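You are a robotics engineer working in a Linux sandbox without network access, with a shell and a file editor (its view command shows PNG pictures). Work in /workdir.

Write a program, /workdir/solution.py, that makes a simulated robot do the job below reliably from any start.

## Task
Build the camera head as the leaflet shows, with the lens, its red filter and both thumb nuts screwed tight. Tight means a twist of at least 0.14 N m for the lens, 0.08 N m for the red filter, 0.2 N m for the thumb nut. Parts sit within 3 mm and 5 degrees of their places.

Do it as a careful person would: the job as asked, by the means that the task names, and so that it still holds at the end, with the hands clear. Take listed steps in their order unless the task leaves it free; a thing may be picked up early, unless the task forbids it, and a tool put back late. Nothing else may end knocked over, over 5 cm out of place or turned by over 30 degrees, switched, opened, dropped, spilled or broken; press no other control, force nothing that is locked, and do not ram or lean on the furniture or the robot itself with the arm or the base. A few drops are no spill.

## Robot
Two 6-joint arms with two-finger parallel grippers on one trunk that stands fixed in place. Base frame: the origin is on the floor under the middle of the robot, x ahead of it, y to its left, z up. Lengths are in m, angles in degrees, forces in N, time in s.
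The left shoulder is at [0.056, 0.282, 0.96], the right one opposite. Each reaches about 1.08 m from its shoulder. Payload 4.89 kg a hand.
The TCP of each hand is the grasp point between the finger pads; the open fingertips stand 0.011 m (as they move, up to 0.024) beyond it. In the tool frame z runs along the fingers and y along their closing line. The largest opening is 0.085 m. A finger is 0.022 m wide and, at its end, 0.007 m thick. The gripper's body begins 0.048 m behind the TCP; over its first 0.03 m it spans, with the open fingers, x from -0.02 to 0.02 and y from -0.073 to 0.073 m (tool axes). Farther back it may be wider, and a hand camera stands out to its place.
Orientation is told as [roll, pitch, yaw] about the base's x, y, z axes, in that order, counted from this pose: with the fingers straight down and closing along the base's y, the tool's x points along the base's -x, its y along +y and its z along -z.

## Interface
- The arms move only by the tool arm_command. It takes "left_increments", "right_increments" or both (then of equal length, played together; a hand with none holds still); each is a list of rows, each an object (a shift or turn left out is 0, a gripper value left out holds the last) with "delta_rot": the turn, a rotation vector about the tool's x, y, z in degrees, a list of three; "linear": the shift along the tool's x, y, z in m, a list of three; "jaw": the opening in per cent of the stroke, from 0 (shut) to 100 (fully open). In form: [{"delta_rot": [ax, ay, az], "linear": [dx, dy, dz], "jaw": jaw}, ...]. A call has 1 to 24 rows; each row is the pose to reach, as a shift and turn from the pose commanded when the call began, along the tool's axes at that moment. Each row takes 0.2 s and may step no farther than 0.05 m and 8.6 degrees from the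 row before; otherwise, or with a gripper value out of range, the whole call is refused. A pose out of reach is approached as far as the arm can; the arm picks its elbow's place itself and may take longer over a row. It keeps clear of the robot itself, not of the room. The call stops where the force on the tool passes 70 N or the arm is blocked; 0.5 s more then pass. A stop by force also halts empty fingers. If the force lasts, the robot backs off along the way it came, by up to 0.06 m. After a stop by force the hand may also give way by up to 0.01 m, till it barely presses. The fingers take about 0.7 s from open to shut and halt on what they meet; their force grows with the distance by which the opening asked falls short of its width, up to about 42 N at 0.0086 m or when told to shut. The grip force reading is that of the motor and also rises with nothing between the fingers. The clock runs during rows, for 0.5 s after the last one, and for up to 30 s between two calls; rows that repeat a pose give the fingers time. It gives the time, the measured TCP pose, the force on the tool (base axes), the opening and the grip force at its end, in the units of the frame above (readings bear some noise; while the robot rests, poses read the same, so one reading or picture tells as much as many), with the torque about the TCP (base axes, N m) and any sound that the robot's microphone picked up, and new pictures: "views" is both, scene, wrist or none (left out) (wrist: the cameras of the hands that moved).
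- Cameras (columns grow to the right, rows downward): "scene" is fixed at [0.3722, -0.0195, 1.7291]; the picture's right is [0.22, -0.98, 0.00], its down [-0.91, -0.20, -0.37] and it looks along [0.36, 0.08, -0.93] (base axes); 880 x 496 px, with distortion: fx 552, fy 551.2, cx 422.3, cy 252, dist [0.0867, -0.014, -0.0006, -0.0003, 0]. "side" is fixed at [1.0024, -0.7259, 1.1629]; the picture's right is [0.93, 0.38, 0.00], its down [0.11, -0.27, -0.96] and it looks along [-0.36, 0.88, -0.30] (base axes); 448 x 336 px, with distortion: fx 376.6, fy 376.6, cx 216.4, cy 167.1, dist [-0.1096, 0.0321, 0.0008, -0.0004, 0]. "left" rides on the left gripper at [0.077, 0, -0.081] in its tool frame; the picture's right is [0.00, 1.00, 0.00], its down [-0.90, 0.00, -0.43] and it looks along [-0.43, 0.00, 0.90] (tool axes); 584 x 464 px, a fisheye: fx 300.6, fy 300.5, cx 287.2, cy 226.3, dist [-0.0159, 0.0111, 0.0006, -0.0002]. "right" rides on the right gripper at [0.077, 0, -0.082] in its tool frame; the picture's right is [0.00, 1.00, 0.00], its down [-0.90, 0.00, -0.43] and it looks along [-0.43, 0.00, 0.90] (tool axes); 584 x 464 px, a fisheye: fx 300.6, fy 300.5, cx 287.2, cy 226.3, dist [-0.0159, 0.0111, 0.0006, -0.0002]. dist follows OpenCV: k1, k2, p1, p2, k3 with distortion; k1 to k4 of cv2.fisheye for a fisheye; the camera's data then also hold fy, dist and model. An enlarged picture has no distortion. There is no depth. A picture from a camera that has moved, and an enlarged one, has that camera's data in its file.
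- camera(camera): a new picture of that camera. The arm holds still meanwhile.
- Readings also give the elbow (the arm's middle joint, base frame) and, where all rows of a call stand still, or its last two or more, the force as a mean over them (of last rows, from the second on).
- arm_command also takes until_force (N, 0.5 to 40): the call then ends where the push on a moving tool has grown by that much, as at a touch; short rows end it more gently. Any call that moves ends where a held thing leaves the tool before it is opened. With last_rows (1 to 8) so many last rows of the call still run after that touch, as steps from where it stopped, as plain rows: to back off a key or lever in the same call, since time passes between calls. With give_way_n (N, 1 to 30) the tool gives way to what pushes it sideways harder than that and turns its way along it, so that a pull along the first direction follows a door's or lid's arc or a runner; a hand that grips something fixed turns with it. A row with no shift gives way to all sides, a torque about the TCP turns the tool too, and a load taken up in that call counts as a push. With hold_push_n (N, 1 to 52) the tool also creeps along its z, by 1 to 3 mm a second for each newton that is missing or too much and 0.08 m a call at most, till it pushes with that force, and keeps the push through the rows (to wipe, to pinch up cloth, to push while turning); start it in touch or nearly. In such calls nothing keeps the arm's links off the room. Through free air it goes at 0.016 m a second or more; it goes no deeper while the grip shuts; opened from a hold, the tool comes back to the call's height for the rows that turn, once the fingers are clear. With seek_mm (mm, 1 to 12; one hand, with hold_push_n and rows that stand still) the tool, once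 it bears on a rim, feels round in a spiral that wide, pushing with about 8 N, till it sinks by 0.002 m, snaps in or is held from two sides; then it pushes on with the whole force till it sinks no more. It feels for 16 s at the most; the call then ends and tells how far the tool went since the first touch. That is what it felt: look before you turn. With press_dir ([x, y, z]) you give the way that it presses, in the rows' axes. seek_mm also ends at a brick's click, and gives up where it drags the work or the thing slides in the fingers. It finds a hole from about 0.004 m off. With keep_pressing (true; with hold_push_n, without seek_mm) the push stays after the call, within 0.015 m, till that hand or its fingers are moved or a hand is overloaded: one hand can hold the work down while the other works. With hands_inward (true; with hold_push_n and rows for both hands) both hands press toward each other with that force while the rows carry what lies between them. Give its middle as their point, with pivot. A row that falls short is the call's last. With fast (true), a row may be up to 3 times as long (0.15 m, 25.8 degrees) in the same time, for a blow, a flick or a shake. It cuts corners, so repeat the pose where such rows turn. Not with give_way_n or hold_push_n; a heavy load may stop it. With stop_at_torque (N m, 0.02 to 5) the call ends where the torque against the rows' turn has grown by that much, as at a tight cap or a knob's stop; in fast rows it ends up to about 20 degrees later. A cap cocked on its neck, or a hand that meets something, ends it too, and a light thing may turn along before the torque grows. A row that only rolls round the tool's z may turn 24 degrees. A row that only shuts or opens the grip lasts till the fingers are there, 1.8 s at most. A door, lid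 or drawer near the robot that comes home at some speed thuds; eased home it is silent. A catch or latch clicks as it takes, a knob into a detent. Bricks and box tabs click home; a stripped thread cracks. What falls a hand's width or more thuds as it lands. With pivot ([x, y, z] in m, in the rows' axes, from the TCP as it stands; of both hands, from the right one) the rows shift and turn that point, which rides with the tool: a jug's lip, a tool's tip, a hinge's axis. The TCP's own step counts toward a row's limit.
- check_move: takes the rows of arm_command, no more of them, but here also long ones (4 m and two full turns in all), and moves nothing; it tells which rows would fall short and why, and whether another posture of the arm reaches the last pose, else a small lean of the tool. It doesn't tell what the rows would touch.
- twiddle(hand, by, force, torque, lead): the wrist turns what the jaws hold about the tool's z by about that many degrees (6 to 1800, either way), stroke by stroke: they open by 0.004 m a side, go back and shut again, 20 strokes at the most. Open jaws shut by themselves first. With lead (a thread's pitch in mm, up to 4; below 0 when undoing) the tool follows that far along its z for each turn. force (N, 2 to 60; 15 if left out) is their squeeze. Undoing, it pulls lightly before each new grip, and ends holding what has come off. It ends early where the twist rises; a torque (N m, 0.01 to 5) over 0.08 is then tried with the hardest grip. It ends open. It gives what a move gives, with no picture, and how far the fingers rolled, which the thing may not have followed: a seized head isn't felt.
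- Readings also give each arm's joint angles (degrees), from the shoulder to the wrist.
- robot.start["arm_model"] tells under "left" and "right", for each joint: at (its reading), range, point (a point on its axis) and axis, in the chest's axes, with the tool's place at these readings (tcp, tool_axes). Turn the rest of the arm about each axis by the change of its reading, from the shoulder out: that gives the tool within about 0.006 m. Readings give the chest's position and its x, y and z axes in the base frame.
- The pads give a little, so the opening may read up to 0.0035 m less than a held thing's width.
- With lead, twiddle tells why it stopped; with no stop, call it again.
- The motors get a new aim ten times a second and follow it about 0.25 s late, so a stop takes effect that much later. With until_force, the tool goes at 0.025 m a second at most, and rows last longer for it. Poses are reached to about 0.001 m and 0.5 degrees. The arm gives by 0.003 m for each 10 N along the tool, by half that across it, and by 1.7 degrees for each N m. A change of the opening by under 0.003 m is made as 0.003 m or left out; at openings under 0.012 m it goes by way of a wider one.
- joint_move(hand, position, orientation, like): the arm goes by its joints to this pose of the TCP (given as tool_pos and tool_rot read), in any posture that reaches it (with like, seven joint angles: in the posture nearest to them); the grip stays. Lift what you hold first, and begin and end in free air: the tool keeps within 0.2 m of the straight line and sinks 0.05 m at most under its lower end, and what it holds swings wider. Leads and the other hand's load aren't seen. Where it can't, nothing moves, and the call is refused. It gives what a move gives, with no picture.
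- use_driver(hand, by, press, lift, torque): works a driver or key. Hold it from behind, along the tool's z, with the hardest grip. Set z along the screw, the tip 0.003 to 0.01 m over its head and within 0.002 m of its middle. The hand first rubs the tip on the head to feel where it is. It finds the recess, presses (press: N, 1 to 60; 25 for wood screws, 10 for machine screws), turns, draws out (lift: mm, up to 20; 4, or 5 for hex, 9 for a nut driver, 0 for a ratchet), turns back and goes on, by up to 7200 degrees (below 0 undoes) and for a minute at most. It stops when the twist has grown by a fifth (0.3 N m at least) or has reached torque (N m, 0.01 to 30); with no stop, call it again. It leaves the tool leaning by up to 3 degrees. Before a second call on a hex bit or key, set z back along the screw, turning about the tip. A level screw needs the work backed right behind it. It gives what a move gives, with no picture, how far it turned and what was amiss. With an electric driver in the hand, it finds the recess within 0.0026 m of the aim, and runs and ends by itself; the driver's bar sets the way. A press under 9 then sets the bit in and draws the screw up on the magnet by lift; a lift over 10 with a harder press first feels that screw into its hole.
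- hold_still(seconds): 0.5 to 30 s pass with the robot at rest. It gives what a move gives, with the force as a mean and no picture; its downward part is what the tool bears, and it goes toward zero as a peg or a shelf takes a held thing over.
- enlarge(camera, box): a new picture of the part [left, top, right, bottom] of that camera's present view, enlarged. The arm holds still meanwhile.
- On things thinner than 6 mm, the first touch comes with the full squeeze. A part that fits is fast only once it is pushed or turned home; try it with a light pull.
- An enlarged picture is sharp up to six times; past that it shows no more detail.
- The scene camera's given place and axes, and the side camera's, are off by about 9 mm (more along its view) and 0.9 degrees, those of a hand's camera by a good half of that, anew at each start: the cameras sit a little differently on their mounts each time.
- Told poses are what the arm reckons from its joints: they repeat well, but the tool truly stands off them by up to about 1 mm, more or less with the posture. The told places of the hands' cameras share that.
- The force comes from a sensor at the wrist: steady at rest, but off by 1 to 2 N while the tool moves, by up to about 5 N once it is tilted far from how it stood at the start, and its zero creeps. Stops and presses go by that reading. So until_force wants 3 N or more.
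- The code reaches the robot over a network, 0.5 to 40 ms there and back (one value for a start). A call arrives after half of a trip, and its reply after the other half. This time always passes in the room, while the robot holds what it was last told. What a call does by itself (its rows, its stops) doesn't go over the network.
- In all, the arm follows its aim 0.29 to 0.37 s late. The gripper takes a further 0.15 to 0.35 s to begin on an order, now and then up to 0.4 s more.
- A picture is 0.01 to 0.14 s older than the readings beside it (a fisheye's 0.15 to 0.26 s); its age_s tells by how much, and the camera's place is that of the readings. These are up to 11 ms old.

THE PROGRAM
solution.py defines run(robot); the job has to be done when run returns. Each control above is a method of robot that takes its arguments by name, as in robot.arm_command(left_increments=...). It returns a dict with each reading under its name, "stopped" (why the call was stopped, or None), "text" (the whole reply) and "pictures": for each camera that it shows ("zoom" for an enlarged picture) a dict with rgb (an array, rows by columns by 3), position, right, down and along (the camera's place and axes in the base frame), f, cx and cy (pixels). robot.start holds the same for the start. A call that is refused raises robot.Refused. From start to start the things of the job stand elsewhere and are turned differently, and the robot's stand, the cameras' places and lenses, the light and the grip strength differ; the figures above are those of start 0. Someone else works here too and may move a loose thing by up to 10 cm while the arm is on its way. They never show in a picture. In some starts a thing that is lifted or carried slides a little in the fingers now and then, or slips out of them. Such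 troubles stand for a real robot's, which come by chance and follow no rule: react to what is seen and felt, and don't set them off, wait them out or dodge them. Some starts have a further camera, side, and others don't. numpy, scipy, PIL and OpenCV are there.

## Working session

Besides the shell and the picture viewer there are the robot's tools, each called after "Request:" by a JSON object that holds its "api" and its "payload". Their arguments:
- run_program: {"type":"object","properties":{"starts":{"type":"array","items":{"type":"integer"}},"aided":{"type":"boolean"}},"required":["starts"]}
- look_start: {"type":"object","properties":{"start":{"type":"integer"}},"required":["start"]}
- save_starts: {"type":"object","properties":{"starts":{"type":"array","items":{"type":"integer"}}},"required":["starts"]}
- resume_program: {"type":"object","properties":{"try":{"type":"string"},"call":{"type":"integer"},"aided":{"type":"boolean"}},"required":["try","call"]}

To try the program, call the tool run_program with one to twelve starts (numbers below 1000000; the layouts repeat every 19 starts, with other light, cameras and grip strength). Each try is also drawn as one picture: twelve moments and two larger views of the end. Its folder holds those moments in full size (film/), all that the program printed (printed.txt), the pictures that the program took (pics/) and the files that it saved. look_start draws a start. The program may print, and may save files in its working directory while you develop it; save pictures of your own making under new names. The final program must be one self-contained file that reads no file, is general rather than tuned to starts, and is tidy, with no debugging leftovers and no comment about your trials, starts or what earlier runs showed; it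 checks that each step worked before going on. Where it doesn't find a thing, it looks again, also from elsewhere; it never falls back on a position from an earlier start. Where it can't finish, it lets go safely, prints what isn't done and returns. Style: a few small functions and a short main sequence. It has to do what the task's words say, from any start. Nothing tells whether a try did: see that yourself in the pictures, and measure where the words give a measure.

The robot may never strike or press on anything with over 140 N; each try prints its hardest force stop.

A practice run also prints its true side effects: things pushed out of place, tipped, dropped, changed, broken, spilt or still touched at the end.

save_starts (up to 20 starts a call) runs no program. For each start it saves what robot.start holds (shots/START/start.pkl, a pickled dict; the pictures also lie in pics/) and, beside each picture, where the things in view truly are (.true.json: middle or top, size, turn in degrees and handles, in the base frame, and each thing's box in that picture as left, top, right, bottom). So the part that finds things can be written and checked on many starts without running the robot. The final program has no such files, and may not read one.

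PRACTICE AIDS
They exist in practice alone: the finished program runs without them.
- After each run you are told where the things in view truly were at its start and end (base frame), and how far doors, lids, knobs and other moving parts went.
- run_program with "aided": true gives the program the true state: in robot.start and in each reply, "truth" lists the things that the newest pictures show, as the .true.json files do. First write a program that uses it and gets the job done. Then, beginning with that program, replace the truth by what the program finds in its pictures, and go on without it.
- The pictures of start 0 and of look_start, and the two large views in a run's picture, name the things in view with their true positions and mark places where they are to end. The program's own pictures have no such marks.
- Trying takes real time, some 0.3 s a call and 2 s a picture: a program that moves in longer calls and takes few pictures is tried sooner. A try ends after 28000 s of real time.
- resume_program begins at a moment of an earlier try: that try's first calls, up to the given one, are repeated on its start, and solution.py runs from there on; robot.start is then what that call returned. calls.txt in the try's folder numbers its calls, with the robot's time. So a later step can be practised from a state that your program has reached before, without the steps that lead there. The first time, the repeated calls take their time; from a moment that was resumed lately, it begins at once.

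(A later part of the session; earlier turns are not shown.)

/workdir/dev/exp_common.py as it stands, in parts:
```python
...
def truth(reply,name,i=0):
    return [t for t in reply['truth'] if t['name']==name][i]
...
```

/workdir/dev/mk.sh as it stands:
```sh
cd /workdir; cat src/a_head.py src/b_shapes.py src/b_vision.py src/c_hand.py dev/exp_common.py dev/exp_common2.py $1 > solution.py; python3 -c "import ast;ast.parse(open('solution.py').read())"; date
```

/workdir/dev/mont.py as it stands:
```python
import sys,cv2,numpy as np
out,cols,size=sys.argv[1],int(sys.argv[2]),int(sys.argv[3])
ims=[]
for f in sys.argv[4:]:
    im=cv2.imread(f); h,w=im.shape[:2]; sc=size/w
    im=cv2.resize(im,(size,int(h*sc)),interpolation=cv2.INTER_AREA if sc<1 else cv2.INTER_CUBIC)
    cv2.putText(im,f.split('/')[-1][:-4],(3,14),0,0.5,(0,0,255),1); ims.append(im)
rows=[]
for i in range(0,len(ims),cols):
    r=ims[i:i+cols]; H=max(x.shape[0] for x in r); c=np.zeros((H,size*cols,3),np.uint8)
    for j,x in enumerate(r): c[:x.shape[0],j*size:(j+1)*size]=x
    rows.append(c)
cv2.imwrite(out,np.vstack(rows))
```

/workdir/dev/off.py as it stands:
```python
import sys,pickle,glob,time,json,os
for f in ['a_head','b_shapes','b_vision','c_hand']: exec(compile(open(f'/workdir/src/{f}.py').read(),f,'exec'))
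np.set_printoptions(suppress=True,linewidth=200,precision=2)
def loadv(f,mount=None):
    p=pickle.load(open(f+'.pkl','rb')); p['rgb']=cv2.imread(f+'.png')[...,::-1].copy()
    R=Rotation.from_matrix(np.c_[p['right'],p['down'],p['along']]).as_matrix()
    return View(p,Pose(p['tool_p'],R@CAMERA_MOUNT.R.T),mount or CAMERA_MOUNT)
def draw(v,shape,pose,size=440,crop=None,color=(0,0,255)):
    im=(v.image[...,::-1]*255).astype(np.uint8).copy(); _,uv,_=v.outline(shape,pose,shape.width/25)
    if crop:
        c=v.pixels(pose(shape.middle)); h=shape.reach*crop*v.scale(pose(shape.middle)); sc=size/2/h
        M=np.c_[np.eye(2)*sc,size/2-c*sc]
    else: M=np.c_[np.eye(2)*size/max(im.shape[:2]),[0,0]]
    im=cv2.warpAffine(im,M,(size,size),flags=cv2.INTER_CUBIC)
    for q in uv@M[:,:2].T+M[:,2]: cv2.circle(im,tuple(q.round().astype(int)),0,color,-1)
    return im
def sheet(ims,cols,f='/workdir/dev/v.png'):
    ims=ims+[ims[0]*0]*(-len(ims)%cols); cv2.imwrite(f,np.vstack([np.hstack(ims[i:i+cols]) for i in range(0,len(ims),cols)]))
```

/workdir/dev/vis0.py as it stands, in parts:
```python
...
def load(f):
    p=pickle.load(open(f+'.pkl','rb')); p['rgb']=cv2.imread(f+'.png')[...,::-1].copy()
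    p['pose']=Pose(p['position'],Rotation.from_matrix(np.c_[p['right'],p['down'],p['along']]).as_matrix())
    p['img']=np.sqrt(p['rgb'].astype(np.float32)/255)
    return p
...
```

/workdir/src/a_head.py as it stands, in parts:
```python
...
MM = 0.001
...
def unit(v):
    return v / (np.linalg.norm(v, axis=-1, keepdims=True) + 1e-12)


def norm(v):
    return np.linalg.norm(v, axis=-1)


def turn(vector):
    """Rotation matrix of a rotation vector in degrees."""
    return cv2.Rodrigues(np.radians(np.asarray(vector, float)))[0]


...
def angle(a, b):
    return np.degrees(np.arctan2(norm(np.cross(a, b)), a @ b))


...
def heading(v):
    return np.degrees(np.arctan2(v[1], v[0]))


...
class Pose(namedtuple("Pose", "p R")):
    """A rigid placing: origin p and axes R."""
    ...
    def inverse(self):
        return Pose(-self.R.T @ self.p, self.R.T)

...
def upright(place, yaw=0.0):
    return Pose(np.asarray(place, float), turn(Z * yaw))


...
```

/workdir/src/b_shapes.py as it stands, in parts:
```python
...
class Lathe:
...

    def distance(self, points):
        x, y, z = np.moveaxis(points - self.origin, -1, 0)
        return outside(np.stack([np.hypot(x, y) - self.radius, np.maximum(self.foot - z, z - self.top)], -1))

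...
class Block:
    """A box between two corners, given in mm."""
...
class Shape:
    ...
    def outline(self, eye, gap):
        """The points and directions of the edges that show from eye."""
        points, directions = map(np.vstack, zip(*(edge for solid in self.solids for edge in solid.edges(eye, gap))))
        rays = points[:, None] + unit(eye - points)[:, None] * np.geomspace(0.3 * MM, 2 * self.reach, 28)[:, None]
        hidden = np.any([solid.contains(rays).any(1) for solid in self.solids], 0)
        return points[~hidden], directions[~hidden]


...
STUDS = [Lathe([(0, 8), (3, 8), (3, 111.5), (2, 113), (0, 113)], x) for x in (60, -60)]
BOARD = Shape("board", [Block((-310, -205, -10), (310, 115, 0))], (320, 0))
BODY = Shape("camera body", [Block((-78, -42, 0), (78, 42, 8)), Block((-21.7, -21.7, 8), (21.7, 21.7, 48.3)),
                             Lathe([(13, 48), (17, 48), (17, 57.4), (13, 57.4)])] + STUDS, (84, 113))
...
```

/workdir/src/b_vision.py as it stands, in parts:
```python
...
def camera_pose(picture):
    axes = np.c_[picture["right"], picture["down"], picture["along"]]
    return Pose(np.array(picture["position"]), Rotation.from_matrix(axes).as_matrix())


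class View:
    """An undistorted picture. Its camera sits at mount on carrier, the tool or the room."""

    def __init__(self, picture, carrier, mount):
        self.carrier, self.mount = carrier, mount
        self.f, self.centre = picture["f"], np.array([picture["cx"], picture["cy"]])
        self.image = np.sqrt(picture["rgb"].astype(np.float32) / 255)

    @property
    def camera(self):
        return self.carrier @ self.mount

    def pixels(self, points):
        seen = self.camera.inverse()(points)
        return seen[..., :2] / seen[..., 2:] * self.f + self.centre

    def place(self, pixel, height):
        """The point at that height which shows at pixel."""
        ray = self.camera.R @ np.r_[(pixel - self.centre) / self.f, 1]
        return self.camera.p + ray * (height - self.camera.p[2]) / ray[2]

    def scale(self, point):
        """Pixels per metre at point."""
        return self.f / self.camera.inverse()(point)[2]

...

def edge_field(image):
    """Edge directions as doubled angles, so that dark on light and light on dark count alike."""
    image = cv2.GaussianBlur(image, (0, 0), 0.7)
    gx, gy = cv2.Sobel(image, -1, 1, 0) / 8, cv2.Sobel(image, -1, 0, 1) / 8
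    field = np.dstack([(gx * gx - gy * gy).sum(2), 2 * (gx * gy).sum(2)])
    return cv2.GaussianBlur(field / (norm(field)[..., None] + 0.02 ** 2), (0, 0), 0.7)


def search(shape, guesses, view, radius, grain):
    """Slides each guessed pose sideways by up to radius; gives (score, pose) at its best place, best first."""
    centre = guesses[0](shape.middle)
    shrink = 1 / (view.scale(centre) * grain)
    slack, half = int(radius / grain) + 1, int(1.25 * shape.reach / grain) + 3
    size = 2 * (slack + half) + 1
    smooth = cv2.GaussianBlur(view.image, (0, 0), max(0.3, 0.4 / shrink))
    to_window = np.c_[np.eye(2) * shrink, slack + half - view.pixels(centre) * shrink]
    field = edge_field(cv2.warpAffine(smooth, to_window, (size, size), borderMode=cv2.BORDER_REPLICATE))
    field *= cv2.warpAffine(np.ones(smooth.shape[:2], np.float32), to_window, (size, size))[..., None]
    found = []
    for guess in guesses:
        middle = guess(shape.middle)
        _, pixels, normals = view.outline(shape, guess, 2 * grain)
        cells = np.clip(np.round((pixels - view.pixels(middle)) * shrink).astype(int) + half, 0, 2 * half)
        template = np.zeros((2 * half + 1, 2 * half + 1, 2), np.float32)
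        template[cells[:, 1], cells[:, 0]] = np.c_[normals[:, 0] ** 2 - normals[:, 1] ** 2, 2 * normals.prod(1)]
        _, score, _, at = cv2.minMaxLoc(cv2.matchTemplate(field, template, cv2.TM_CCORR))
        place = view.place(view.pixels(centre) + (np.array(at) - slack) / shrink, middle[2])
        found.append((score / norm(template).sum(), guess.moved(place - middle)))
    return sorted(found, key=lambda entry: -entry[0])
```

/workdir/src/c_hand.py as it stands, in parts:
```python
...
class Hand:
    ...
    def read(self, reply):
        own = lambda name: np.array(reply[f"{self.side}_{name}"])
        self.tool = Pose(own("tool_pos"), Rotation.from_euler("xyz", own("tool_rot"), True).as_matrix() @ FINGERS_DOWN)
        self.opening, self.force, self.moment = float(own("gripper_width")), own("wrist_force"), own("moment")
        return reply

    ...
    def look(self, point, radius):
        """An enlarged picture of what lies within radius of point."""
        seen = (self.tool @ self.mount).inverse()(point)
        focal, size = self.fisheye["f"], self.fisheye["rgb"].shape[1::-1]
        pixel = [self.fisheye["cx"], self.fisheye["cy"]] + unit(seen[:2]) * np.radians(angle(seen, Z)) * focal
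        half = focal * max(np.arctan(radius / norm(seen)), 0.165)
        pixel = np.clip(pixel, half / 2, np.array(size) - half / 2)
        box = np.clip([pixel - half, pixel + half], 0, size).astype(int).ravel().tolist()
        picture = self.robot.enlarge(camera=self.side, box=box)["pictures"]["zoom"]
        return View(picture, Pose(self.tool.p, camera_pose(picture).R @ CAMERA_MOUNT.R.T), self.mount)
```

View /workdir/dev/v.png

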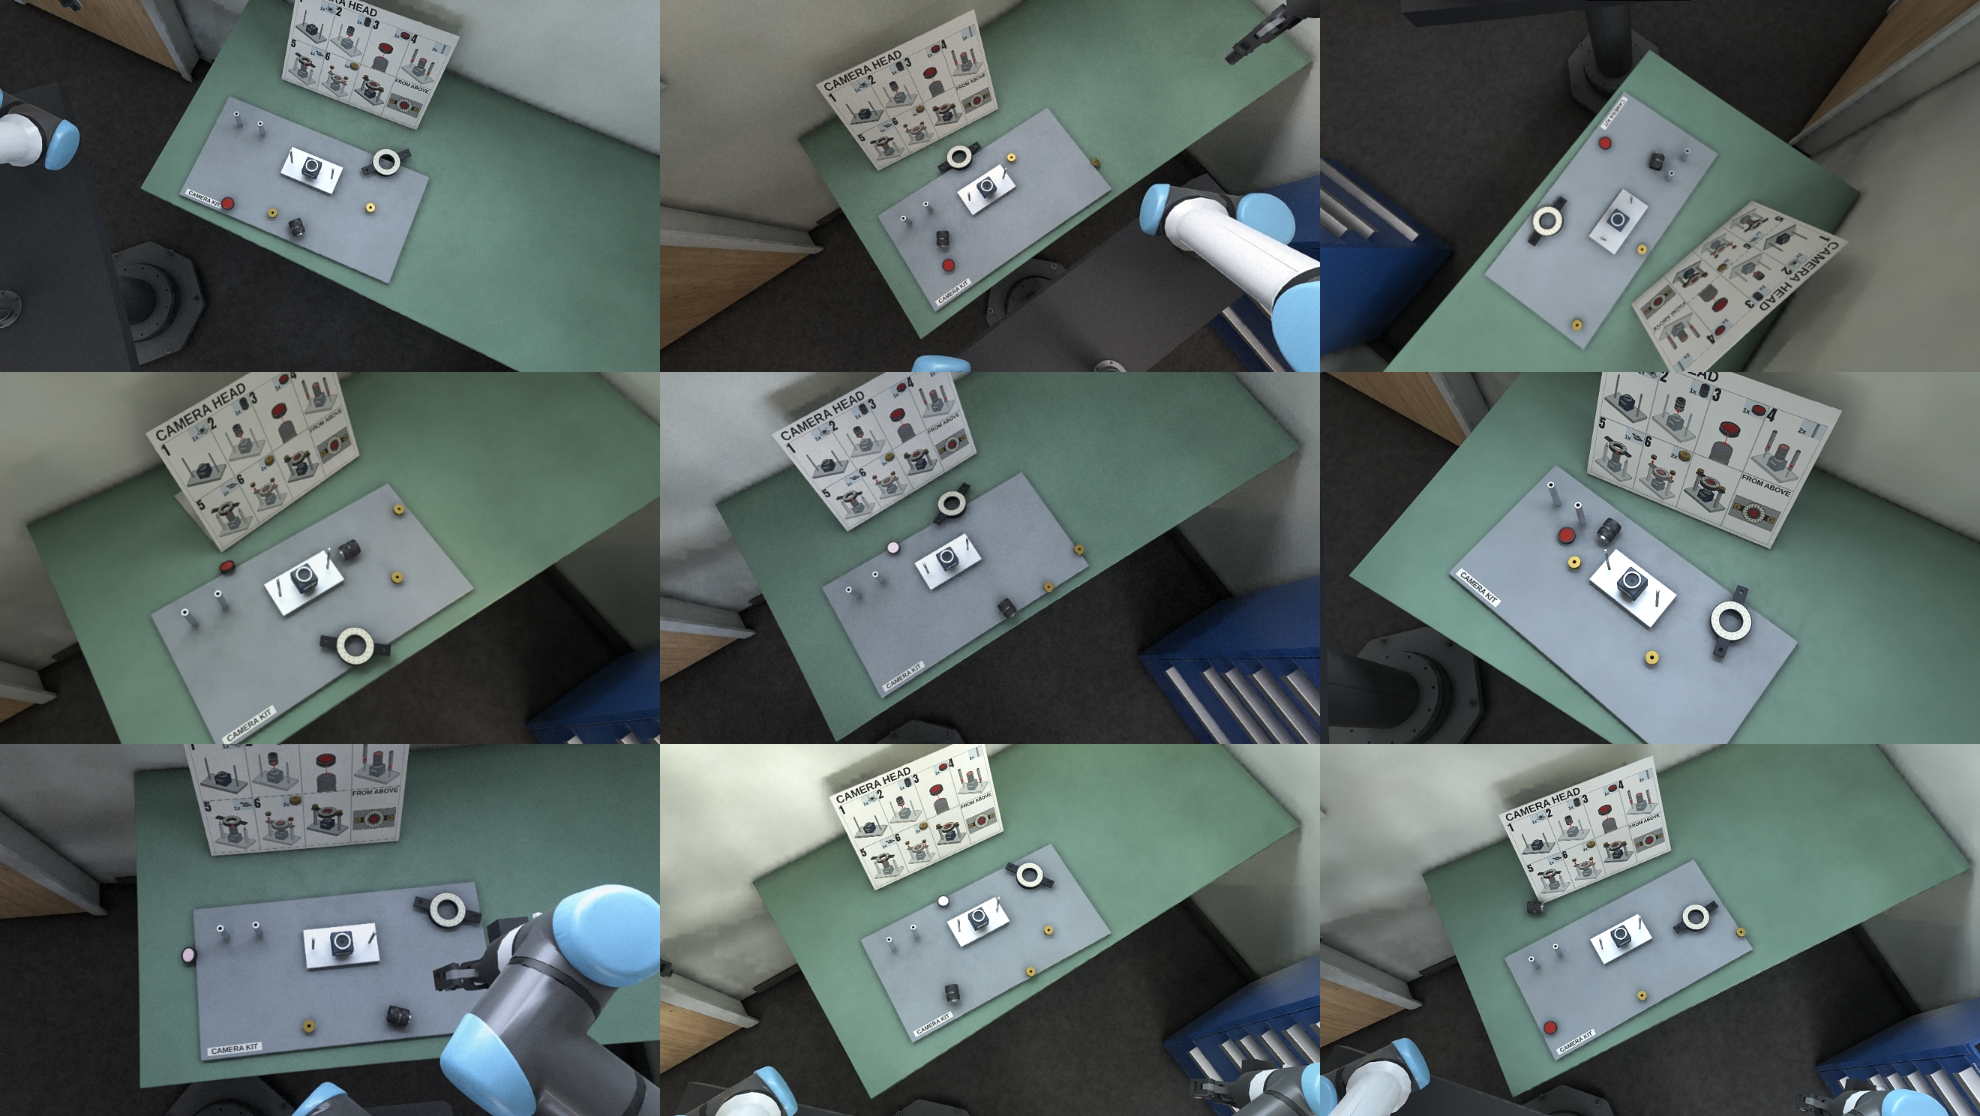

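```bash
cd /workdir; ls shots/0 shots/0/pics; python3 - <<'E'
import json,glob
d=json.load(open(glob.glob('shots/0/pics/*scene.true.json')[0]))
print(json.dumps(d)[:2500])
E
cat dev/t2.py; ls runs/008_start19 runs/008_start19/pics; cat runs/008_start19/printed.txt; cat runs/008_start19/calls.txt; cat runs/006_start0/pics/*zoom.json | head -50
```

```text
shots/0:
pics
start.pkl

shots/0/pics:
000_left.json
000_left.png
000_left.true.json
000_right.json
000_right.png
000_right.true.json
000_scene.json
000_scene.png
000_scene.true.json
000_side.json
000_side.png
000_side.true.json
{"time_s": 0.0, "things": [{"name": "camera body", "centre": [0.742, 0.094, 0.806], "size": [0.156, 0.084, 0.113], "yaw": -43.0, "tilt": 0, "foot_top_z": [0.75, 0.863], "box": [366, 220, 459, 302]}, {"name": "ring light", "centre": [0.946, 0.047, 0.759], "size": [0.144, 0.078, 0.018], "yaw": 4.0, "tilt": 0, "foot_top_z": [0.75, 0.768], "box": [439, 141, 478, 206]}, {"name": "spacer", "centre": [0.648, 0.243, 0.793], "size": [0.014, 0.014, 0.086], "yaw": -43.0, "tilt": 0, "foot_top_z": [0.75, 0.836], "box": [311, 274, 327, 298]}, {"name": "spacer", "centre": [0.597, 0.29, 0.793], "size": [0.014, 0.014, 0.086], "yaw": -43.0, "tilt": 0, "foot_top_z": [0.75, 0.836], "box": [274, 297, 294, 319]}, {"name": "lens", "centre": [0.651, -0.047, 0.768], "size": [0.035, 0.035, 0.044], "yaw": -87.0, "tilt": 90, "foot_top_z": [0.75, 0.785], "box": [465, 311, 492, 334]}, {"name": "red filter", "centre": [0.495, 0.082, 0.756], "size": [0.036, 0.036, 0.012], "yaw": -88.0, "tilt": 0, "foot_top_z": [0.75, 0.762], "box": [376, 384, 397, 406]}, {"name": "thumb nut", "centre": [0.602, 0.016, 0.757], "size": [0.025, 0.025, 0.015], "yaw": 64.0, "tilt": 0, "foot_top_z": [0.75, 0.765], "box": [431, 335, 445, 350]}, {"name":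 "thumb nut", "centre": [0.858, -0.059, 0.757], "size": [0.025, 0.025, 0.015], "yaw": -167.0, "tilt": 0, "foot_top_z": [0.75, 0.765], "box": [497, 217, 510, 230]}, {"name": "camera kit board", "centre": [0.712, 0.061, 0.754], "size": [0.62, 0.32, 0.028], "yaw": -43.0, "tilt": 0, "foot_top_z": [0.74, 0.768], "box": [237, 142, 604, 460]}]}
exec(open('/workdir/dev/off.py').read())
D='/workdir/runs/005_start0/'; CAL=pickle.load(open('/workdir/dev/cal.pkl','rb'))
def views(pat): return [loadv(f[:-4],CAMERA_MOUNT.nudged(CAL['r'])) for f in sorted(glob.glob(D+pat+'.pkl'))]
def scan(make,par,pose,vs,lee,span=2,st=0.25):
    for rnd in range(2):
        if lee: pose=fit(make(**par),pose,vs,lee)
        for k in par:
            xs=par[k]+np.arange(-span,span+.01,st); sc=[agreement(make(**{**par,k:x}),pose,vs,0.25) for x in xs]
            par[k]=round(float(xs[np.argmax(sc)]),2)
        span,st=0.5,0.1
        print(par,round(max(sc),3),pose.p*1000)
def body(px,py,pz,c,cz,sr,sz,mz):
    S=[(0,pz),(sr,pz),(sr,sz),(2,113),(0,113)]
    return Shape('b',[Block((-px,-py,0),(px,py,pz)),Block((-c,-c,pz),(c,c,cz)),Lathe([(13,cz),(17,cz),(17,mz),(13,mz)]),Lathe(S,60),Lathe(S,-60)],(84,113))
scan(body,dict(px=78,py=42,pz=7,c=21,cz=48,sr=3,sz=111,mz=57.4),upright([0.74244,0.09455,0.75002],-42.96),views('r_body?')+views('r_body?_0'),None)
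def ring(tx,ty,t0,t1,hr,ro,rt,ri,zt,zo):
    return Shape('r',[Lathe([(ri,0),(ro,0),(ro,zo),(rt,zt),(ri,zt)]),Block((38,-ty,t0),(tx,ty,t1)),Block((-tx,-ty,t0),(-38,ty,t1)),Lathe([(hr,t1)],60),Lathe([(hr,t1)],-60)],(78,18))
scan(ring,dict(tx=72,ty=11,t0=12,t1=18,hr=3.6,ro=39,rt=37.5,ri=22,zt=17.7,zo=17.2),upright([0.946,0.047,0.75],4),views('r_ring?'),[5,5,.1,1,1,5],1.5)
def lens(a,b,c,d,e,f,g,h,i):
    return Shape('l',[Lathe([(0,0),(a,0),(12.5,b),(12.5,c),(d,c),(17.5,e),(17.5,f),(g,h),(i,h),(i,40.5),(0,40.5)])],(35,44))
scan(lens,dict(a=11.7,b=.8,c=4.5,d=16,e=6,f=44,g=17,h=44.5,i=15.3),Pose(np.array([0.651,-0.047,0.7675])-level(93)*0.0225,turn(swing(Z,level(93)))),views('r_lens?'),[5,5,5,3,3,0],1)
runs/008_start19:
calls.txt
film
film.png
pics
printed.txt
solution.py
survey.pkl

runs/008_start19/pics:
000_left.json
000_left.png
000_right.json
000_right.png
000_scene.json
000_scene.png
000_side.json
000_side.png
007_zoom.json
007_zoom.png
008_zoom.json
008_zoom.png
009_zoom.json
009_zoom.png
010_zoom.json
010_zoom.png
011_scene.json
011_scene.png
park t 5.4 p [ 360.2  529.9 1150.5] [0.0, 0.1, 0.0] F [ 0.2  0.1 -1.2] M [-0.02  0.03  0.01] w 0.0851 gf 0.0 stopped None | 
park t 11.6 p [ 360.6 -529.8 1149.5] [0.0, 0.0, 0.0] F [ 0.2 -0.7  0.1] M [ 0.08  0.05 -0.01] w 0.0851 gf 0.1 stopped None | 
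1 2.1 s arm_command
2 5.4 s arm_command
3 7.5 s arm_command
4 11.6 s arm_command
5 11.6 s enlarge
6 11.7 s enlarge
7 11.7 s enlarge
8 11.7 s enlarge
9 11.8 s camera
{"position": [0.7119, 0.1342, 1.0138], "right": [0.802, 0.5973, 0.0029], "down": [0.5394, -0.7263, 0.4261], "along": [0.2565, -0.3402, -0.9047], "f": 514.4, "cx": 296.3, "cy": 432.1, "age_s": 0.247}{"position": [0.7119, 0.1342, 1.0138], "right": [0.802, 0.5973, 0.0029], "down": [0.5394, -0.7263, 0.4261], "along": [0.2565, -0.3402, -0.9047], "f": 1663.1, "cx": 301.8, "cy": 641.0, "age_s": 0.254}{"position": [0.7119, 0.1342, 1.0138], "right": [0.802, 0.5973, 0.0029], "down": [0.5394, -0.7263, 0.4261], "along": [0.2566, -0.3402, -0.9047], "f": 1660.9, "cx": 200.6, "cy": -37.3, "age_s": 0.233}{"position": [0.7119, 0.1343, 1.0138], "right": [0.802, 0.5973, 0.0029], "down": [0.5394, -0.7262, 0.4261], "along": [0.2566, -0.3402, -0.9047], "f": 1276.5, "cx": 418.2, "cy": 1023.5, "age_s": 0.24}{"position": [0.7006, 0.0624, 1.0133], "right": [-0.6007, 0.7995, -0.0002], "down": [0.7217, 0.5424, 0.43], "along": [0.344, 0.2581, -0.9028], "f": 513.4, "cx": 293.6, "cy": 433.2, "age_s": 0.245}{"position": [0.7006, 0.0624, 1.0133], "right": [-0.6007, 0.7994, -0.0002], "down": [0.7217, 0.5424, 0.43], "along": [0.344, 0.2581, -0.9028], "f": 1646.3, "cx": 295.8, "cy": 640.4, "age_s": 0.238}{"position": [0.7006, 0.0624, 1.0133], "right": [-0.6007, 0.7994, -0.0002], "down": [0.7217, 0.5424, 0.43], "along": [0.344, 0.2581, -0.9028], "f": 1492.2, "cx": 866.5, "cy": 381.5, "age_s": 0.231}{"position": [0.7006, 0.0624, 1.0133], "right": [-0.6007, 0.7994, -0.0002], "down": [0.7217, 0.5424, 0.43], "along": [0.344, 0.2581, -0.9028], "f": 1420.8, "cx": -282.0, "cy": 575.2, "age_s": 0.247}{"position": [0.7737, 0.0523, 1.0125], "right": [-0.7969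, -0.6041, 0.0023], "down": [-0.5447, 0.72, 0.4299], "along": [-0.2615, 0.3413, -0.9028], "f": 512.2, "cx": 292.3, "cy": 431.3, "age_s": 0.229}{"position": [0.7737, 0.0523, 1.0125], "right": [-0.7969, -0.6041, 0.0023], "down": [-0.5447, 0.72, 0.4299], "along": [-0.2615, 0.3413, -0.9028], "f": 1663.1, "cx": 295.9, "cy": 641.0, "age_s": 0.235}{"position": [0.7737, 0.0523, 1.0125], "right": [-0.7969, -0.6041, 0.0023], "down": [-0.5447, 0.72, 0.4299], "along": [-0.2615, 0.3413, -0.9028], "f": 1270.3, "cx": 404.5, "cy": 1016.3, "age_s": 0.238}{"position": [0.7737, 0.0523, 1.0125], "right": [-0.7969, -0.6041, 0.0023], "down": [-0.5447, 0.72, 0.4299], "along": [-0.2615, 0.3413, -0.9028], "f": 1654.6, "cx": 195.0, "cy": -42.4, "age_s": 0.245}{"position": [0.6296, 0.0078, 0.9611], "right": [-0.6018, 0.7986, -0.0047], "down": [0.4497, 0.3437, 0.8244], "along": [0.66, 0.494, -0.5659], "f": 496.1, "cx": 288.4, "cy": 446.8, "age_s": 0.223}{"position": [0.6296, 0.0078, 0.9611], "right": [-0.6018, 0.7986, -0.0047], "down": [0.4497, 0.3437, 0.8244], "along": [0.66, 0.494, -0.5659], "f": 1638.1, "cx": 284.1, "cy": 689.2, "age_s": 0.24}{"position": [0.6296, 0.0078, 0.9611], "right": [-0.6018, 0.7986, -0.0047], "down": [0.4497, 0.3437, 0.8244], "along": [0.66, 0.4941, -0.5659], "f": 1550.6, "cx": 813.8, "cy": 253.0, "age_s": 0.233}{"position": [0.6296, 0.0078, 0.9611], "right": [-0.6018, 0.7986, -0.0047], "down": [0.4497, 0.3437, 0.8244], "along": [0.66, 0.494, -0.5659], "f": 1497.3, "cx": -281.9, "cy": 364.7, "age_s": 0.249}{"position": [0.6021, -0.0232, 0.9596], "right": [0.463, 0.8864, 0.0022], "down": [0.7983, -0.4181, 0.4334], "along": [0.3851, -0.1989, -0.9012], "f": 1475.3, "cx": 271.7, "cy": 565.4, "age_s": 0.237}{"position": [0.6501, -0.0985, 0.9607], "right": [-0.9991, -0.0429, 0.0004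], "down": [-0.0386, 0.9029, 0.4283], "along": [-0.0188, 0.4279, -0.9036], "f": 1475.3, "cx": 266.1, "cy": 568.0, "age_s": 0.253}{"position": [0.6422, 0.0677, 0.8598], "right": [0.9988, 0.048, -0.0028], "down": [0.0294, -0.5623, 0.8263], "along": [0.0381, -0.8254, -0.5631], "f": 1008.6, "cx": 262.7, "cy": -2.4, "age_s": 0.252}{"position": [0.7231, -0.1332, 0.8975], "right": [0.9982, 0.0603, -0.0047], "down": [0.0473, -0.8274, -0.5596], "along": [-0.0376, 0.5584, -0.8287], "f": 1002.4, "cx": 258.9, "cy": 0.7, "age_s": 0.223}{"position": [0.6775, -0.0628, 0.9663], "right": [0.5529, 0.8333, -0.0002], "down": [0.7535, -0.4998, 0.4272], "along": [0.3558, -0.2363, -0.9042], "f": 1490.5, "cx": 263.2, "cy": 565.2, "age_s": 0.235}{"position": [0.7166, -0.1432, 0.9649], "right": [-0.9983, 0.0586, -0.0032], "down": [0.0515, 0.9009, 0.431], "along": [0.0282, 0.4301, -0.9023], "f": 1473.7, "cx": 260.8, "cy": 565.4, "age_s": 0.237}{"position": [0.6435, -0.0916, 0.9107], "right": [0.002, 1.0, 0.0008], "down": [0.9032, -0.0021, 0.4292], "along": [0.4292, -0.0001, -0.9032], "f": 1131.7, "cx": 258.4, "cy": 70.6, "age_s": 0.224}{"position": [0.6884, 0.0386, 0.9442], "right": [-0.7117, 0.7025, 0.0009], "down": [0.6335, 0.6411, 0.4332], "along": [0.3037, 0.3089, -0.9013], "f": 1128.8, "cx": 260.5, "cy": 75.5, "age_s": 0.224}
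```

```bash
cd /workdir; python3 - <<'E'
import json,glob,pickle
T={}
for s in range(19):
    th={}
    for f in glob.glob(f'shots/{s}/pics/*.true.json'):
        for t in json.load(open(f))['things']:
            th[(t['name'],tuple(t['centre']))]=t
    T[s]=list(th.values())
    print(s,len(th),[(t['name'],t['centre'],t['size'],t['yaw'],t['tilt']) for t in th.values() if t['name'] not in('camera body','ring light','spacer','lens','red filter','thumb nut')])
pickle.dump(T,open('dev/truth.pkl','wb'))
E
python3 dev/mont.py dev/v.png 4 448 $(ls shots/*/pics/000_side.png | head -12)
```

```text
0 9 [('camera kit board', [0.712, 0.061, 0.754], [0.62, 0.32, 0.028], -43.0, 0)]
1 10 [('leaflet', [0.793, -0.018, 0.873], [0.42, 0.193, 0.265], -96.0, 0), ('camera kit board', [0.436, -0.033, 0.754], [0.62, 0.32, 0.028], -91.0, 0)]
2 10 [('camera kit board', [0.77, -0.084, 0.754], [0.62, 0.32, 0.028], -43.0, 0), ('leaflet', [0.987, 0.183, 0.873], [0.42, 0.193, 0.265], -58.0, 0)]
3 9 [('camera kit board', [0.71, -0.147, 0.754], [0.62, 0.32, 0.028], -45.0, 0)]
4 10 [('camera kit board', [0.691, -0.008, 0.754], [0.62, 0.32, 0.028], -45.0, 0), ('leaflet', [0.964, 0.237, 0.873], [0.42, 0.193, 0.265], -43.0, 0)]
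5 10 [('camera kit board', [0.715, -0.059, 0.754], [0.62, 0.32, 0.028], -53.0, 0), ('leaflet', [0.94, 0.191, 0.873], [0.42, 0.193, 0.265], -39.0, 0)]
6 9 [('camera kit board', [0.449, -0.382, 0.754], [0.62, 0.32, 0.028], -89.0, 0)]
7 9 [('camera kit board', [0.687, -0.053, 0.754], [0.62, 0.32, 0.028], -48.0, 0)]
8 10 [('camera kit board', [0.628, -0.058, 0.754], [0.62, 0.32, 0.028], -42.0, 0), ('leaflet', [0.901, 0.145, 0.873], [0.42, 0.193, 0.265], -47.0, 0)]
9 10 [('leaflet', [0.835, 0.29, 0.873], [0.42, 0.193, 0.265], -45.0, 0), ('camera kit board', [0.691, 0.021, 0.754], [0.62, 0.32, 0.028], -47.0, 0)]
10 10 [('camera kit board', [0.618, 0.041, 0.754], [0.62, 0.32, 0.028], -53.0, 0), ('leaflet', [0.916, 0.245, 0.873], [0.42, 0.193, 0.265], -47.0, 0)]
11 10 [('leaflet', [0.95, 0.093, 0.873], [0.42, 0.193, 0.265], -49.0, 0), ('camera kit board', [0.623, -0.059, 0.754], [0.62, 0.32, 0.028], -43.0, 0)]
12 10 [('leaflet', [0.851, 0.242, 0.873], [0.42, 0.193, 0.265], -43.0, 0), ('camera kit board', [0.679, -0.052, 0.754], [0.62, 0.32, 0.028], -45.0, 0)]
13 10 [('leaflet', [0.811, 0.298, 0.873], [0.42, 0.193, 0.265], -39.0, 0), ('camera kit board', [0.609, 0.021, 0.754], [0.62, 0.32, 0.028], -47.0, 0)]
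14 10 [('leaflet', [0.927, 0.353, 0.873], [0.42, 0.193, 0.265], -51.0, 0), ('camera kit board', [0.738, 0.031, 0.754], [0.62, 0.32, 0.028], -49.0, 0)]
15 10 [('leaflet', [0.951, 0.139, 0.873], [0.42, 0.193, 0.265], -48.0, 0), ('camera kit board', [0.615, -0.042, 0.754], [0.62, 0.32, 0.028], -42.0, 0)]
16 9 [('camera kit board', [0.711, -0.081, 0.754], [0.62, 0.32, 0.028], -43.0, 0)]
17 10 [('leaflet', [0.906, 0.185, 0.873], [0.42, 0.193, 0.265], -43.0, 0), ('camera kit board', [0.64, -0.02, 0.754], [0.62, 0.32, 0.028], -48.0, 0)]
18 10 [('leaflet', [0.952, 0.286, 0.873], [0.42, 0.193, 0.265], -57.0, 0), ('camera kit board', [0.747, 0.019, 0.754], [0.62, 0.32, 0.028], -43.0, 0)]
```

View /workdir/dev/v.png

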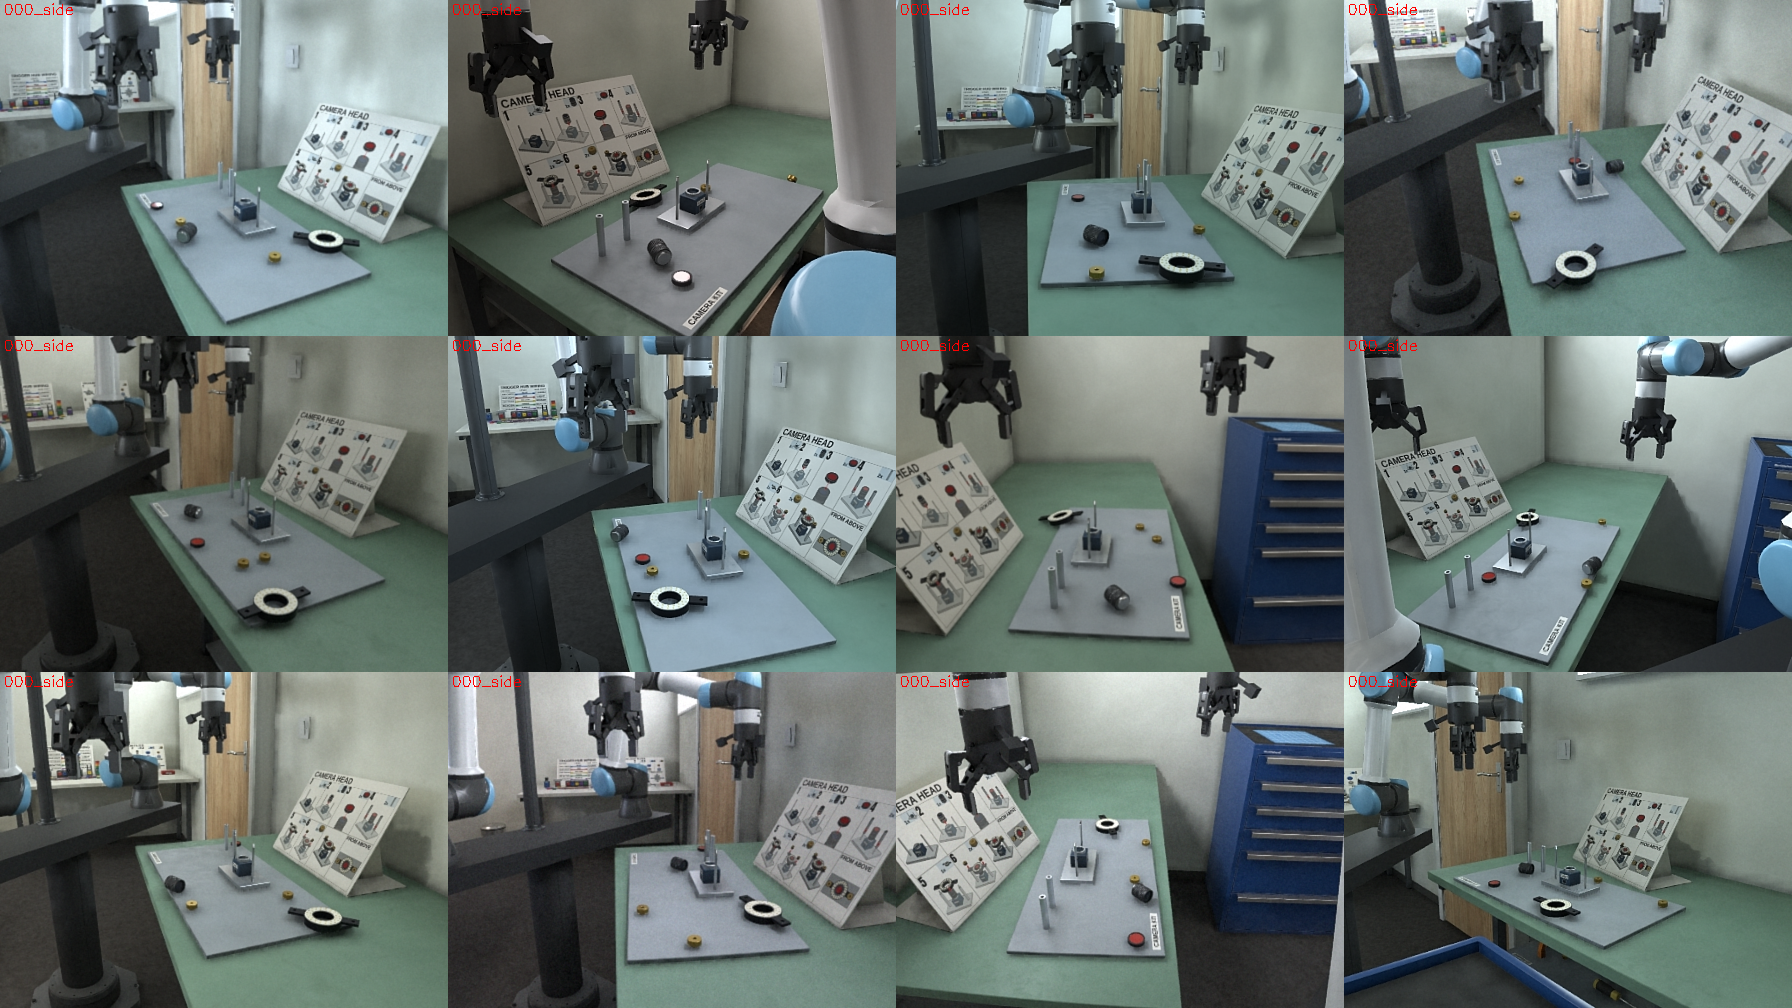

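```bash
cd /workdir; python3 - <<'E'
import re
s=open('src/b_vision.py').read()
i=s.index('def edge_field')
s=s[:i]+'''def edge_field(image):
    """Edge directions as doubled angles, so that dark on light and light on dark count alike."""
    image = cv2.GaussianBlur(image, (0, 0), 0.7)
    gx, gy = cv2.Sobel(image, -1, 1, 0) / 8, cv2.Sobel(image, -1, 0, 1) / 8
    field = np.dstack([(gx * gx - gy * gy).sum(2), 2 * (gx * gy).sum(2)])
    return np.nan_to_num(cv2.GaussianBlur(field / (norm(field)[..., None] + 0.02 ** 2), (0, 0), 0.7))


def search(shape, guesses, view, radius, grain):
    """Slides each guess, all with one middle, by up to radius; gives their best scores and the middles there."""
    middle = guesses[0](shape.middle)
    outlines = [view.levelled(middle, grain).outline(shape, guess, 2 * grain)[1:] for guess in guesses]
    slack, half = int(radius / grain) + 1, int(max(abs(pixels).max() for pixels, _ in outlines)) + 2
    field = edge_field(view.levelled(middle, grain, slack + half).image)
    scores, middles = [], []
    for pixels, normals in outlines:
        columns, rows = np.round(pixels + half).astype(int).T
        template = np.zeros((2 * half + 1, 2 * half + 1, 2), np.float32)
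        template[rows, columns] = np.c_[normals[:, 0] ** 2 - normals[:, 1] ** 2, 2 * normals.prod(1)]
        _, score, _, at = cv2.minMaxLoc(cv2.matchTemplate(field, template, cv2.TM_CCORR))
        scores.append(score / norm(template).sum())
        middles.append(middle + grain * np.array([at[0] - slack, slack - at[1], 0]))
    return np.array(scores), np.array(middles)


def meeting(views, points):
    """The point nearest to the cameras' rays through the points."""
    rays = unit(points - [view.camera.p for view in views])
    across = np.eye(3) - rays[:, :, None] * rays[:, None] + 1e-4 * np.outer(Z, Z)
    return np.linalg.solve(across.sum(0), (across @ points[..., None]).sum(0)[:, 0])


def recognise(shape, middle, turns, views, radius, grain, freedoms=()):
    """The best of the turns for a shape near middle, refined about its own axes in freedoms: score and pose."""
    for step in np.degrees(grain / shape.reach) * np.array([4, 4, 2, 2, 1, 0]):
        guesses = [shape.about(middle, R) for R in turns]
        scores, middles = map(np.array, zip(*(search(shape, guesses, view, radius, grain) for view in views)))
        best = scores.sum(0).argmax()
        middle, R, radius = meeting(views, middles[:, best]), turns[best], min(radius, 6 * grain)
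        turns = [R] + [R @ turn(axis * step * sign) for axis in freedoms for sign in (1, -1)]
    return scores[:, best].mean(), shape.about(middle, R)
'''
old=s[s.index('class View:'):s.index('    @property\n    def camera')]
new='''class View:
    """An undistorted picture. Its camera sits at mount on carrier, the tool or the room."""

    def __init__(self, image, f, centre, carrier, mount=upright((0, 0, 0))):
        self.image, self.f, self.centre, self.carrier, self.mount = image, f, centre, carrier, mount

    @classmethod
    def of(cls, picture, *placing):
        image = np.sqrt(picture["rgb"].astype(np.float32) / 255)
        return cls(image, picture["f"], np.array([picture["cx"], picture["cy"]]), *placing)

'''
s=s.replace(old,new)
old=s[s.index('    def place(self, pixel'):s.index('    def scale')]
new='''    def levelled(self, middle, grain, half=0):
        """The view as if it looked straight down: grain metres a pixel, half pixels to each side of middle."""
        offset = (self.camera.p - middle) / grain
        flat = View(None, offset[2], half + offset[:2] * [1, -1], Pose(self.camera.p, np.diag([1.0, -1, -1])))
        if half:
            corners = middle + grain * half * np.array([(1, 1, 0), (1, -1, 0), (-1, 1, 0), (-1, -1, 0)])
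            warp = cv2.getPerspectiveTransform(*(np.float32(view.pixels(corners)) for view in (self, flat)))
            smooth = cv2.GaussianBlur(self.image, (0, 0), max(0.3, 0.4 * grain * self.scale(middle)))
            flat.image = cv2.warpPerspective(smooth, warp, (2 * half + 1,) * 2, borderValue=(np.nan,) * 3)
        return flat

'''
s=s.replace(old,new)
open('src/b_vision.py','w').write(s)
s=open('src/b_shapes.py').read()
s=s.replace('''    def distance(self, points):
        return np.min([solid''','''    def about(self, middle, R):
        """Its pose with that middle and those axes."""
        return Pose(middle - R @ self.middle, R)

    def distance(self, points):
        return np.min([solid''')
s=s.replace('''BOARD = Shape("board", [Block((-310, -205, -10), (310, 115, 0))], (320, 0))''','''BOARD = Shape("board", [Block((-310, -160, -10), (310, 160, 0))], (320, 0))
LEAFLET = Shape("leaflet", [Block((-210, 0, 0), (210, 0.5, 297))], (297, 297))''')
open('src/b_shapes.py','w').write(s)
s=open('src/c_hand.py').read()
s=s.replace('return View(picture, Pose','return View.of(picture, Pose')
open('src/c_hand.py','w').write(s)
s=open('dev/off.py').read()
s=s.replace('return View(p,Pose','return View.of(p,Pose')
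s+='''
def scene_view(n):
    K=np.array([[n['f'],0,n['cx']],[0,n.get('fy',n['f']),n['cy']],[0,0,1]]); K2=K.copy(); K2[1,1]=n['f']
    p=dict(n); p['rgb']=cv2.undistort(n['rgb'],K,np.array(n['dist']),None,K2) if 'dist' in n else n['rgb']
    return View.of(p,camera_pose(p))
TRUTH=pickle.load(open('/workdir/dev/truth.pkl','rb'))
def true(s,name): return [t for t in TRUTH[s%19] if t['name']==name]
'''
open('dev/off.py','w').write(s)
E
cat > dev/t3.py <<'E'
exec(open('/workdir/dev/off.py').read())
ims=[]
for s in range(29):
    n=pickle.load(open(f'/workdir/runs/008_start{s}/survey.pkl','rb'))[1] if s>18 else pickle.load(open(f'/workdir/shots/{s}/start.pkl','rb'))['pictures']['scene']
    v=scene_view(n); t0=time.time()
    sc,board=recognise(BOARD,np.array([0.7,0,0.75]),[turn(Z*a) for a in range(-180,0,2)],[v],0.55,5*MM,[Z])
    t=true(s,'camera kit board')[0]; t1=time.time()
    sb,body=recognise(BODY,board([0,.045,.0565]),[board.R@turn(Z*a) for a in range(-90,90,6)],[v],0.1,2.5*MM,[Z]); t2=time.time()
    tb=true(s,'camera body')[0]
    sl,leaf=max((recognise(LEAFLET,board([x,0.3,0.122]),[board.R@turn(Z*a)@turn(-X*27) for a in range(-24,25,3)],[v],0.1,6*MM,[Z,X]) for x in (-.15,0,.15)),key=lambda e:e[0])
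    tl=true(s,'leaflet')
    print(s,'board %.2f'%sc,(board.p[:2]-t['centre'][:2])*1000,'%.1f'%(heading(board.R[:,0])-t['yaw']),'body %.2f'%sb,(body.p[:2]-tb['centre'][:2])*1000,'%.1f'%(heading(body.R[:,0])-tb['yaw']),'leaf %.2f'%sl,'lean %.1f'%angle(leaf.axis,Z),tl and (upright(tl[0]['centre'],tl[0]['yaw']).inverse()(leaf.p)*1000,round(heading(leaf.R[:,0])-tl[0]['yaw'],1)),'t %.1f %.1f %.1f'%(t1-t0,t2-t1,time.time()-t2))
    im=(np.nan_to_num(v.image[...,::-1])*255).astype(np.uint8).copy()
    for sh,p in ((BOARD,board),(BODY,body),(LEAFLET,leaf)):
        for q in v.outline(sh,p,0.01)[1]: cv2.circle(im,tuple(q.round().astype(int)),1,(0,0,255),-1)
    ims.append(cv2.resize(im,(400,226),interpolation=cv2.INTER_AREA))
sheet(ims,5)
E
python3 dev/t3.py
```

```text
0 board 0.64 [-17. -16.] 0.2 body 0.68 [-13.91 -13.49] 0.2 leaf 0.57 lean 32.3 [] t 0.8 0.3 0.5
1 board 0.77 [ 4. -7.] 1.0 body 0.71 [ 4. -6.] 1.0 leaf 0.50 lean 21.7 (array([   3.91,  -83.77, -139.02]), np.float64(3.0)) t 0.8 0.3 0.4
2 board 0.80 [10.  4.] 0.2 body 0.72 [9.59 6.51] 1.6 leaf 0.48 lean 13.6 (array([  -2.38,  -74.85, -145.32]), np.float64(0.2)) t 0.9 0.3 0.4
3 board 0.72 [10. -8.] -1.0 body 0.71 [13.87 -8.74] -1.0 leaf 0.59 lean 31.0 [] t 0.8 0.3 0.4
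4 board 0.58 [ 9. 23.] -0.2 body 0.69 [11.42 22.72] 1.2 leaf 0.55 lean 29.7 (array([  -4.75,  -66.51, -130.03]), np.float64(-0.3)) t 0.7 0.3 0.4
5 board 0.56 [-10. -11.] -1.0 body 0.70 [-7.09 -9.05] -1.0 leaf 0.64 lean 32.3 (array([   7.21, -111.33, -126.46]), np.float64(0.0)) t 0.8 0.3 0.5
6 board 0.68 [ -4. -13.] 0.2 body 0.69 [-1.51 -8.07] 0.2 leaf 0.64 lean 32.3 [] t 0.8 0.3 0.4
7 board 0.64 [13. 23.] -0.0 body 0.67 [14.94 20.61] -0.0 leaf 0.69 lean 33.7 [] t 0.7 0.3 0.4
8 board 0.71 [7. 3.] 0.0 body 0.73 [6.11 2.44] -1.4 leaf 0.56 lean 21.7 (array([   9.7 ,  -84.98, -138.99]), np.float64(-2.3)) t 0.8 0.3 0.4
9 board 0.74 [14. -1.] 0.2 body 0.72 [11.31 -1.21] 1.6 leaf 0.34 lean 21.7 (array([  12.08,  -84.45, -139.02]), np.float64(2.4)) t 0.8 0.3 0.4
10 board 0.56 [-23.   4.] 1.0 body 0.74 [-17.54   2.2 ] -0.4 leaf 0.64 lean 35.0 (array([ -16.68, -106.89, -122.61]), np.float64(-0.1)) t 0.9 0.3 0.4
11 board 0.65 [ 2. 19.] -0.2 body 0.70 [ 1.79 19.81] -0.2 leaf 0.69 lean 31.0 (array([ -12.4 ,  -79.63, -128.28]), np.float64(-0.2)) t 0.8 0.2 0.4
12 board 0.72 [1. 7.] 0.2 body 0.69 [4.22 6.92] 0.2 leaf 0.58 lean 21.7 (array([  -6.48,  -78.88, -139.02]), np.float64(1.4)) t 0.8 0.3 0.4
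13 board 0.56 [-9. 14.] 0.2 body 0.72 [-6.69 14.79] 1.6 leaf 0.53 lean 19.0 (array([ -17.09,  -81.38, -141.43]), np.float64(1.2)) t 0.8 0.3 0.4
14 board 0.72 [27. -1.] -0.2 body 0.72 [24.55  0.92] -0.2 leaf 0.72 lean 32.3 (array([  13.52,  -72.44, -126.46]), np.float64(-0.0)) t 0.8 0.3 0.4
15 board 0.64 [-0. -3.] 0.8 body 0.67 [ 2.13 -0.63] -0.6 leaf 0.73 lean 32.3 (array([  -2.16, -101.34, -126.46]), np.float64(0.8)) t 0.8 0.3 0.4
16 board 0.65 [-1. 11.] 1.0 body 0.67 [-0.89 11.44] 1.0 leaf 0.64 lean 29.7 [] t 0.9 0.3 0.5
17 board 0.53 [-15.  10.] -0.0 body 0.70 [-9.56  9.11] -1.4 leaf 0.60 lean 28.3 (array([ -10.07,  -94.45, -131.71]), np.float64(0.4)) t 0.9 0.3 0.4
18 board 0.77 [18.  1.] 1.0 body 0.66 [17.11  3.94] 1.0 leaf 0.51 lean 16.3 (array([   1.11,  -71.98, -143.53]), np.float64(-0.0)) t 0.8 0.3 0.4
19 board 0.76 [-2. 19.] 1.0 body 0.73 [ 0.61 19.44] -0.4 leaf 0.63 lean 31.0 [] t 0.9 0.3 0.4
20 board 0.72 [-16.   8.] -0.2 body 0.71 [-13.51   5.57] -0.2 leaf 0.81 lean 31.0 (array([  -2.95, -110.78, -128.27]), np.float64(1.1)) t 0.8 0.3 0.4
21 board 0.77 [10.  9.] -0.2 body 0.75 [9.79 8.81] -0.2 leaf 0.64 lean 31.0 (array([  -7.95,  -82.42, -128.28]), np.float64(-0.2)) t 0.8 0.3 0.4
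22 board 0.69 [10. 27.] 0.2 body 0.66 [13.22 24.42] 1.6 leaf 0.60 lean 21.7 [] t 0.8 0.3 0.5
23 board 0.67 [9. 3.] -0.2 body 0.72 [8.92 5.22] -0.2 leaf 0.66 lean 31.0 (array([   9.1 ,  -84.13, -128.27]), np.float64(-1.4)) t 0.9 0.3 0.4
24 board 0.64 [20. -1.] 0.2 body 0.67 [17.35  4.19] 0.2 leaf 0.59 lean 29.7 (array([  10.56,  -79.3 , -130.03]), np.float64(2.3)) t 0.9 0.3 0.4
25 board 0.59 [-9.  2.] -1.0 body 0.73 [-1.5  6. ] 0.4 leaf 0.51 lean 27.0 [] t 0.8 0.3 0.4
26 board 0.76 [-12.  13.] -0.0 body 0.68 [-12.56  15.61] -0.0 leaf 0.71 lean 31.0 [] t 0.8 0.3 0.4
27 board 0.78 [7. 3.] -0.8 body 0.71 [9.09 4.51] -0.8 leaf 0.80 lean 29.7 (array([   3.52,  -81.79, -130.03]), np.float64(-1.8)) t 0.8 0.3 0.3
28 board 0.74 [-1. -6.] 1.0 body 0.66 [-1.63 -3.24] 1.0 leaf 0.84 lean 31.0 (array([  -1.83,  -98.94, -128.27]), np.float64(-0.3)) t 0.8 0.3 0.4
```

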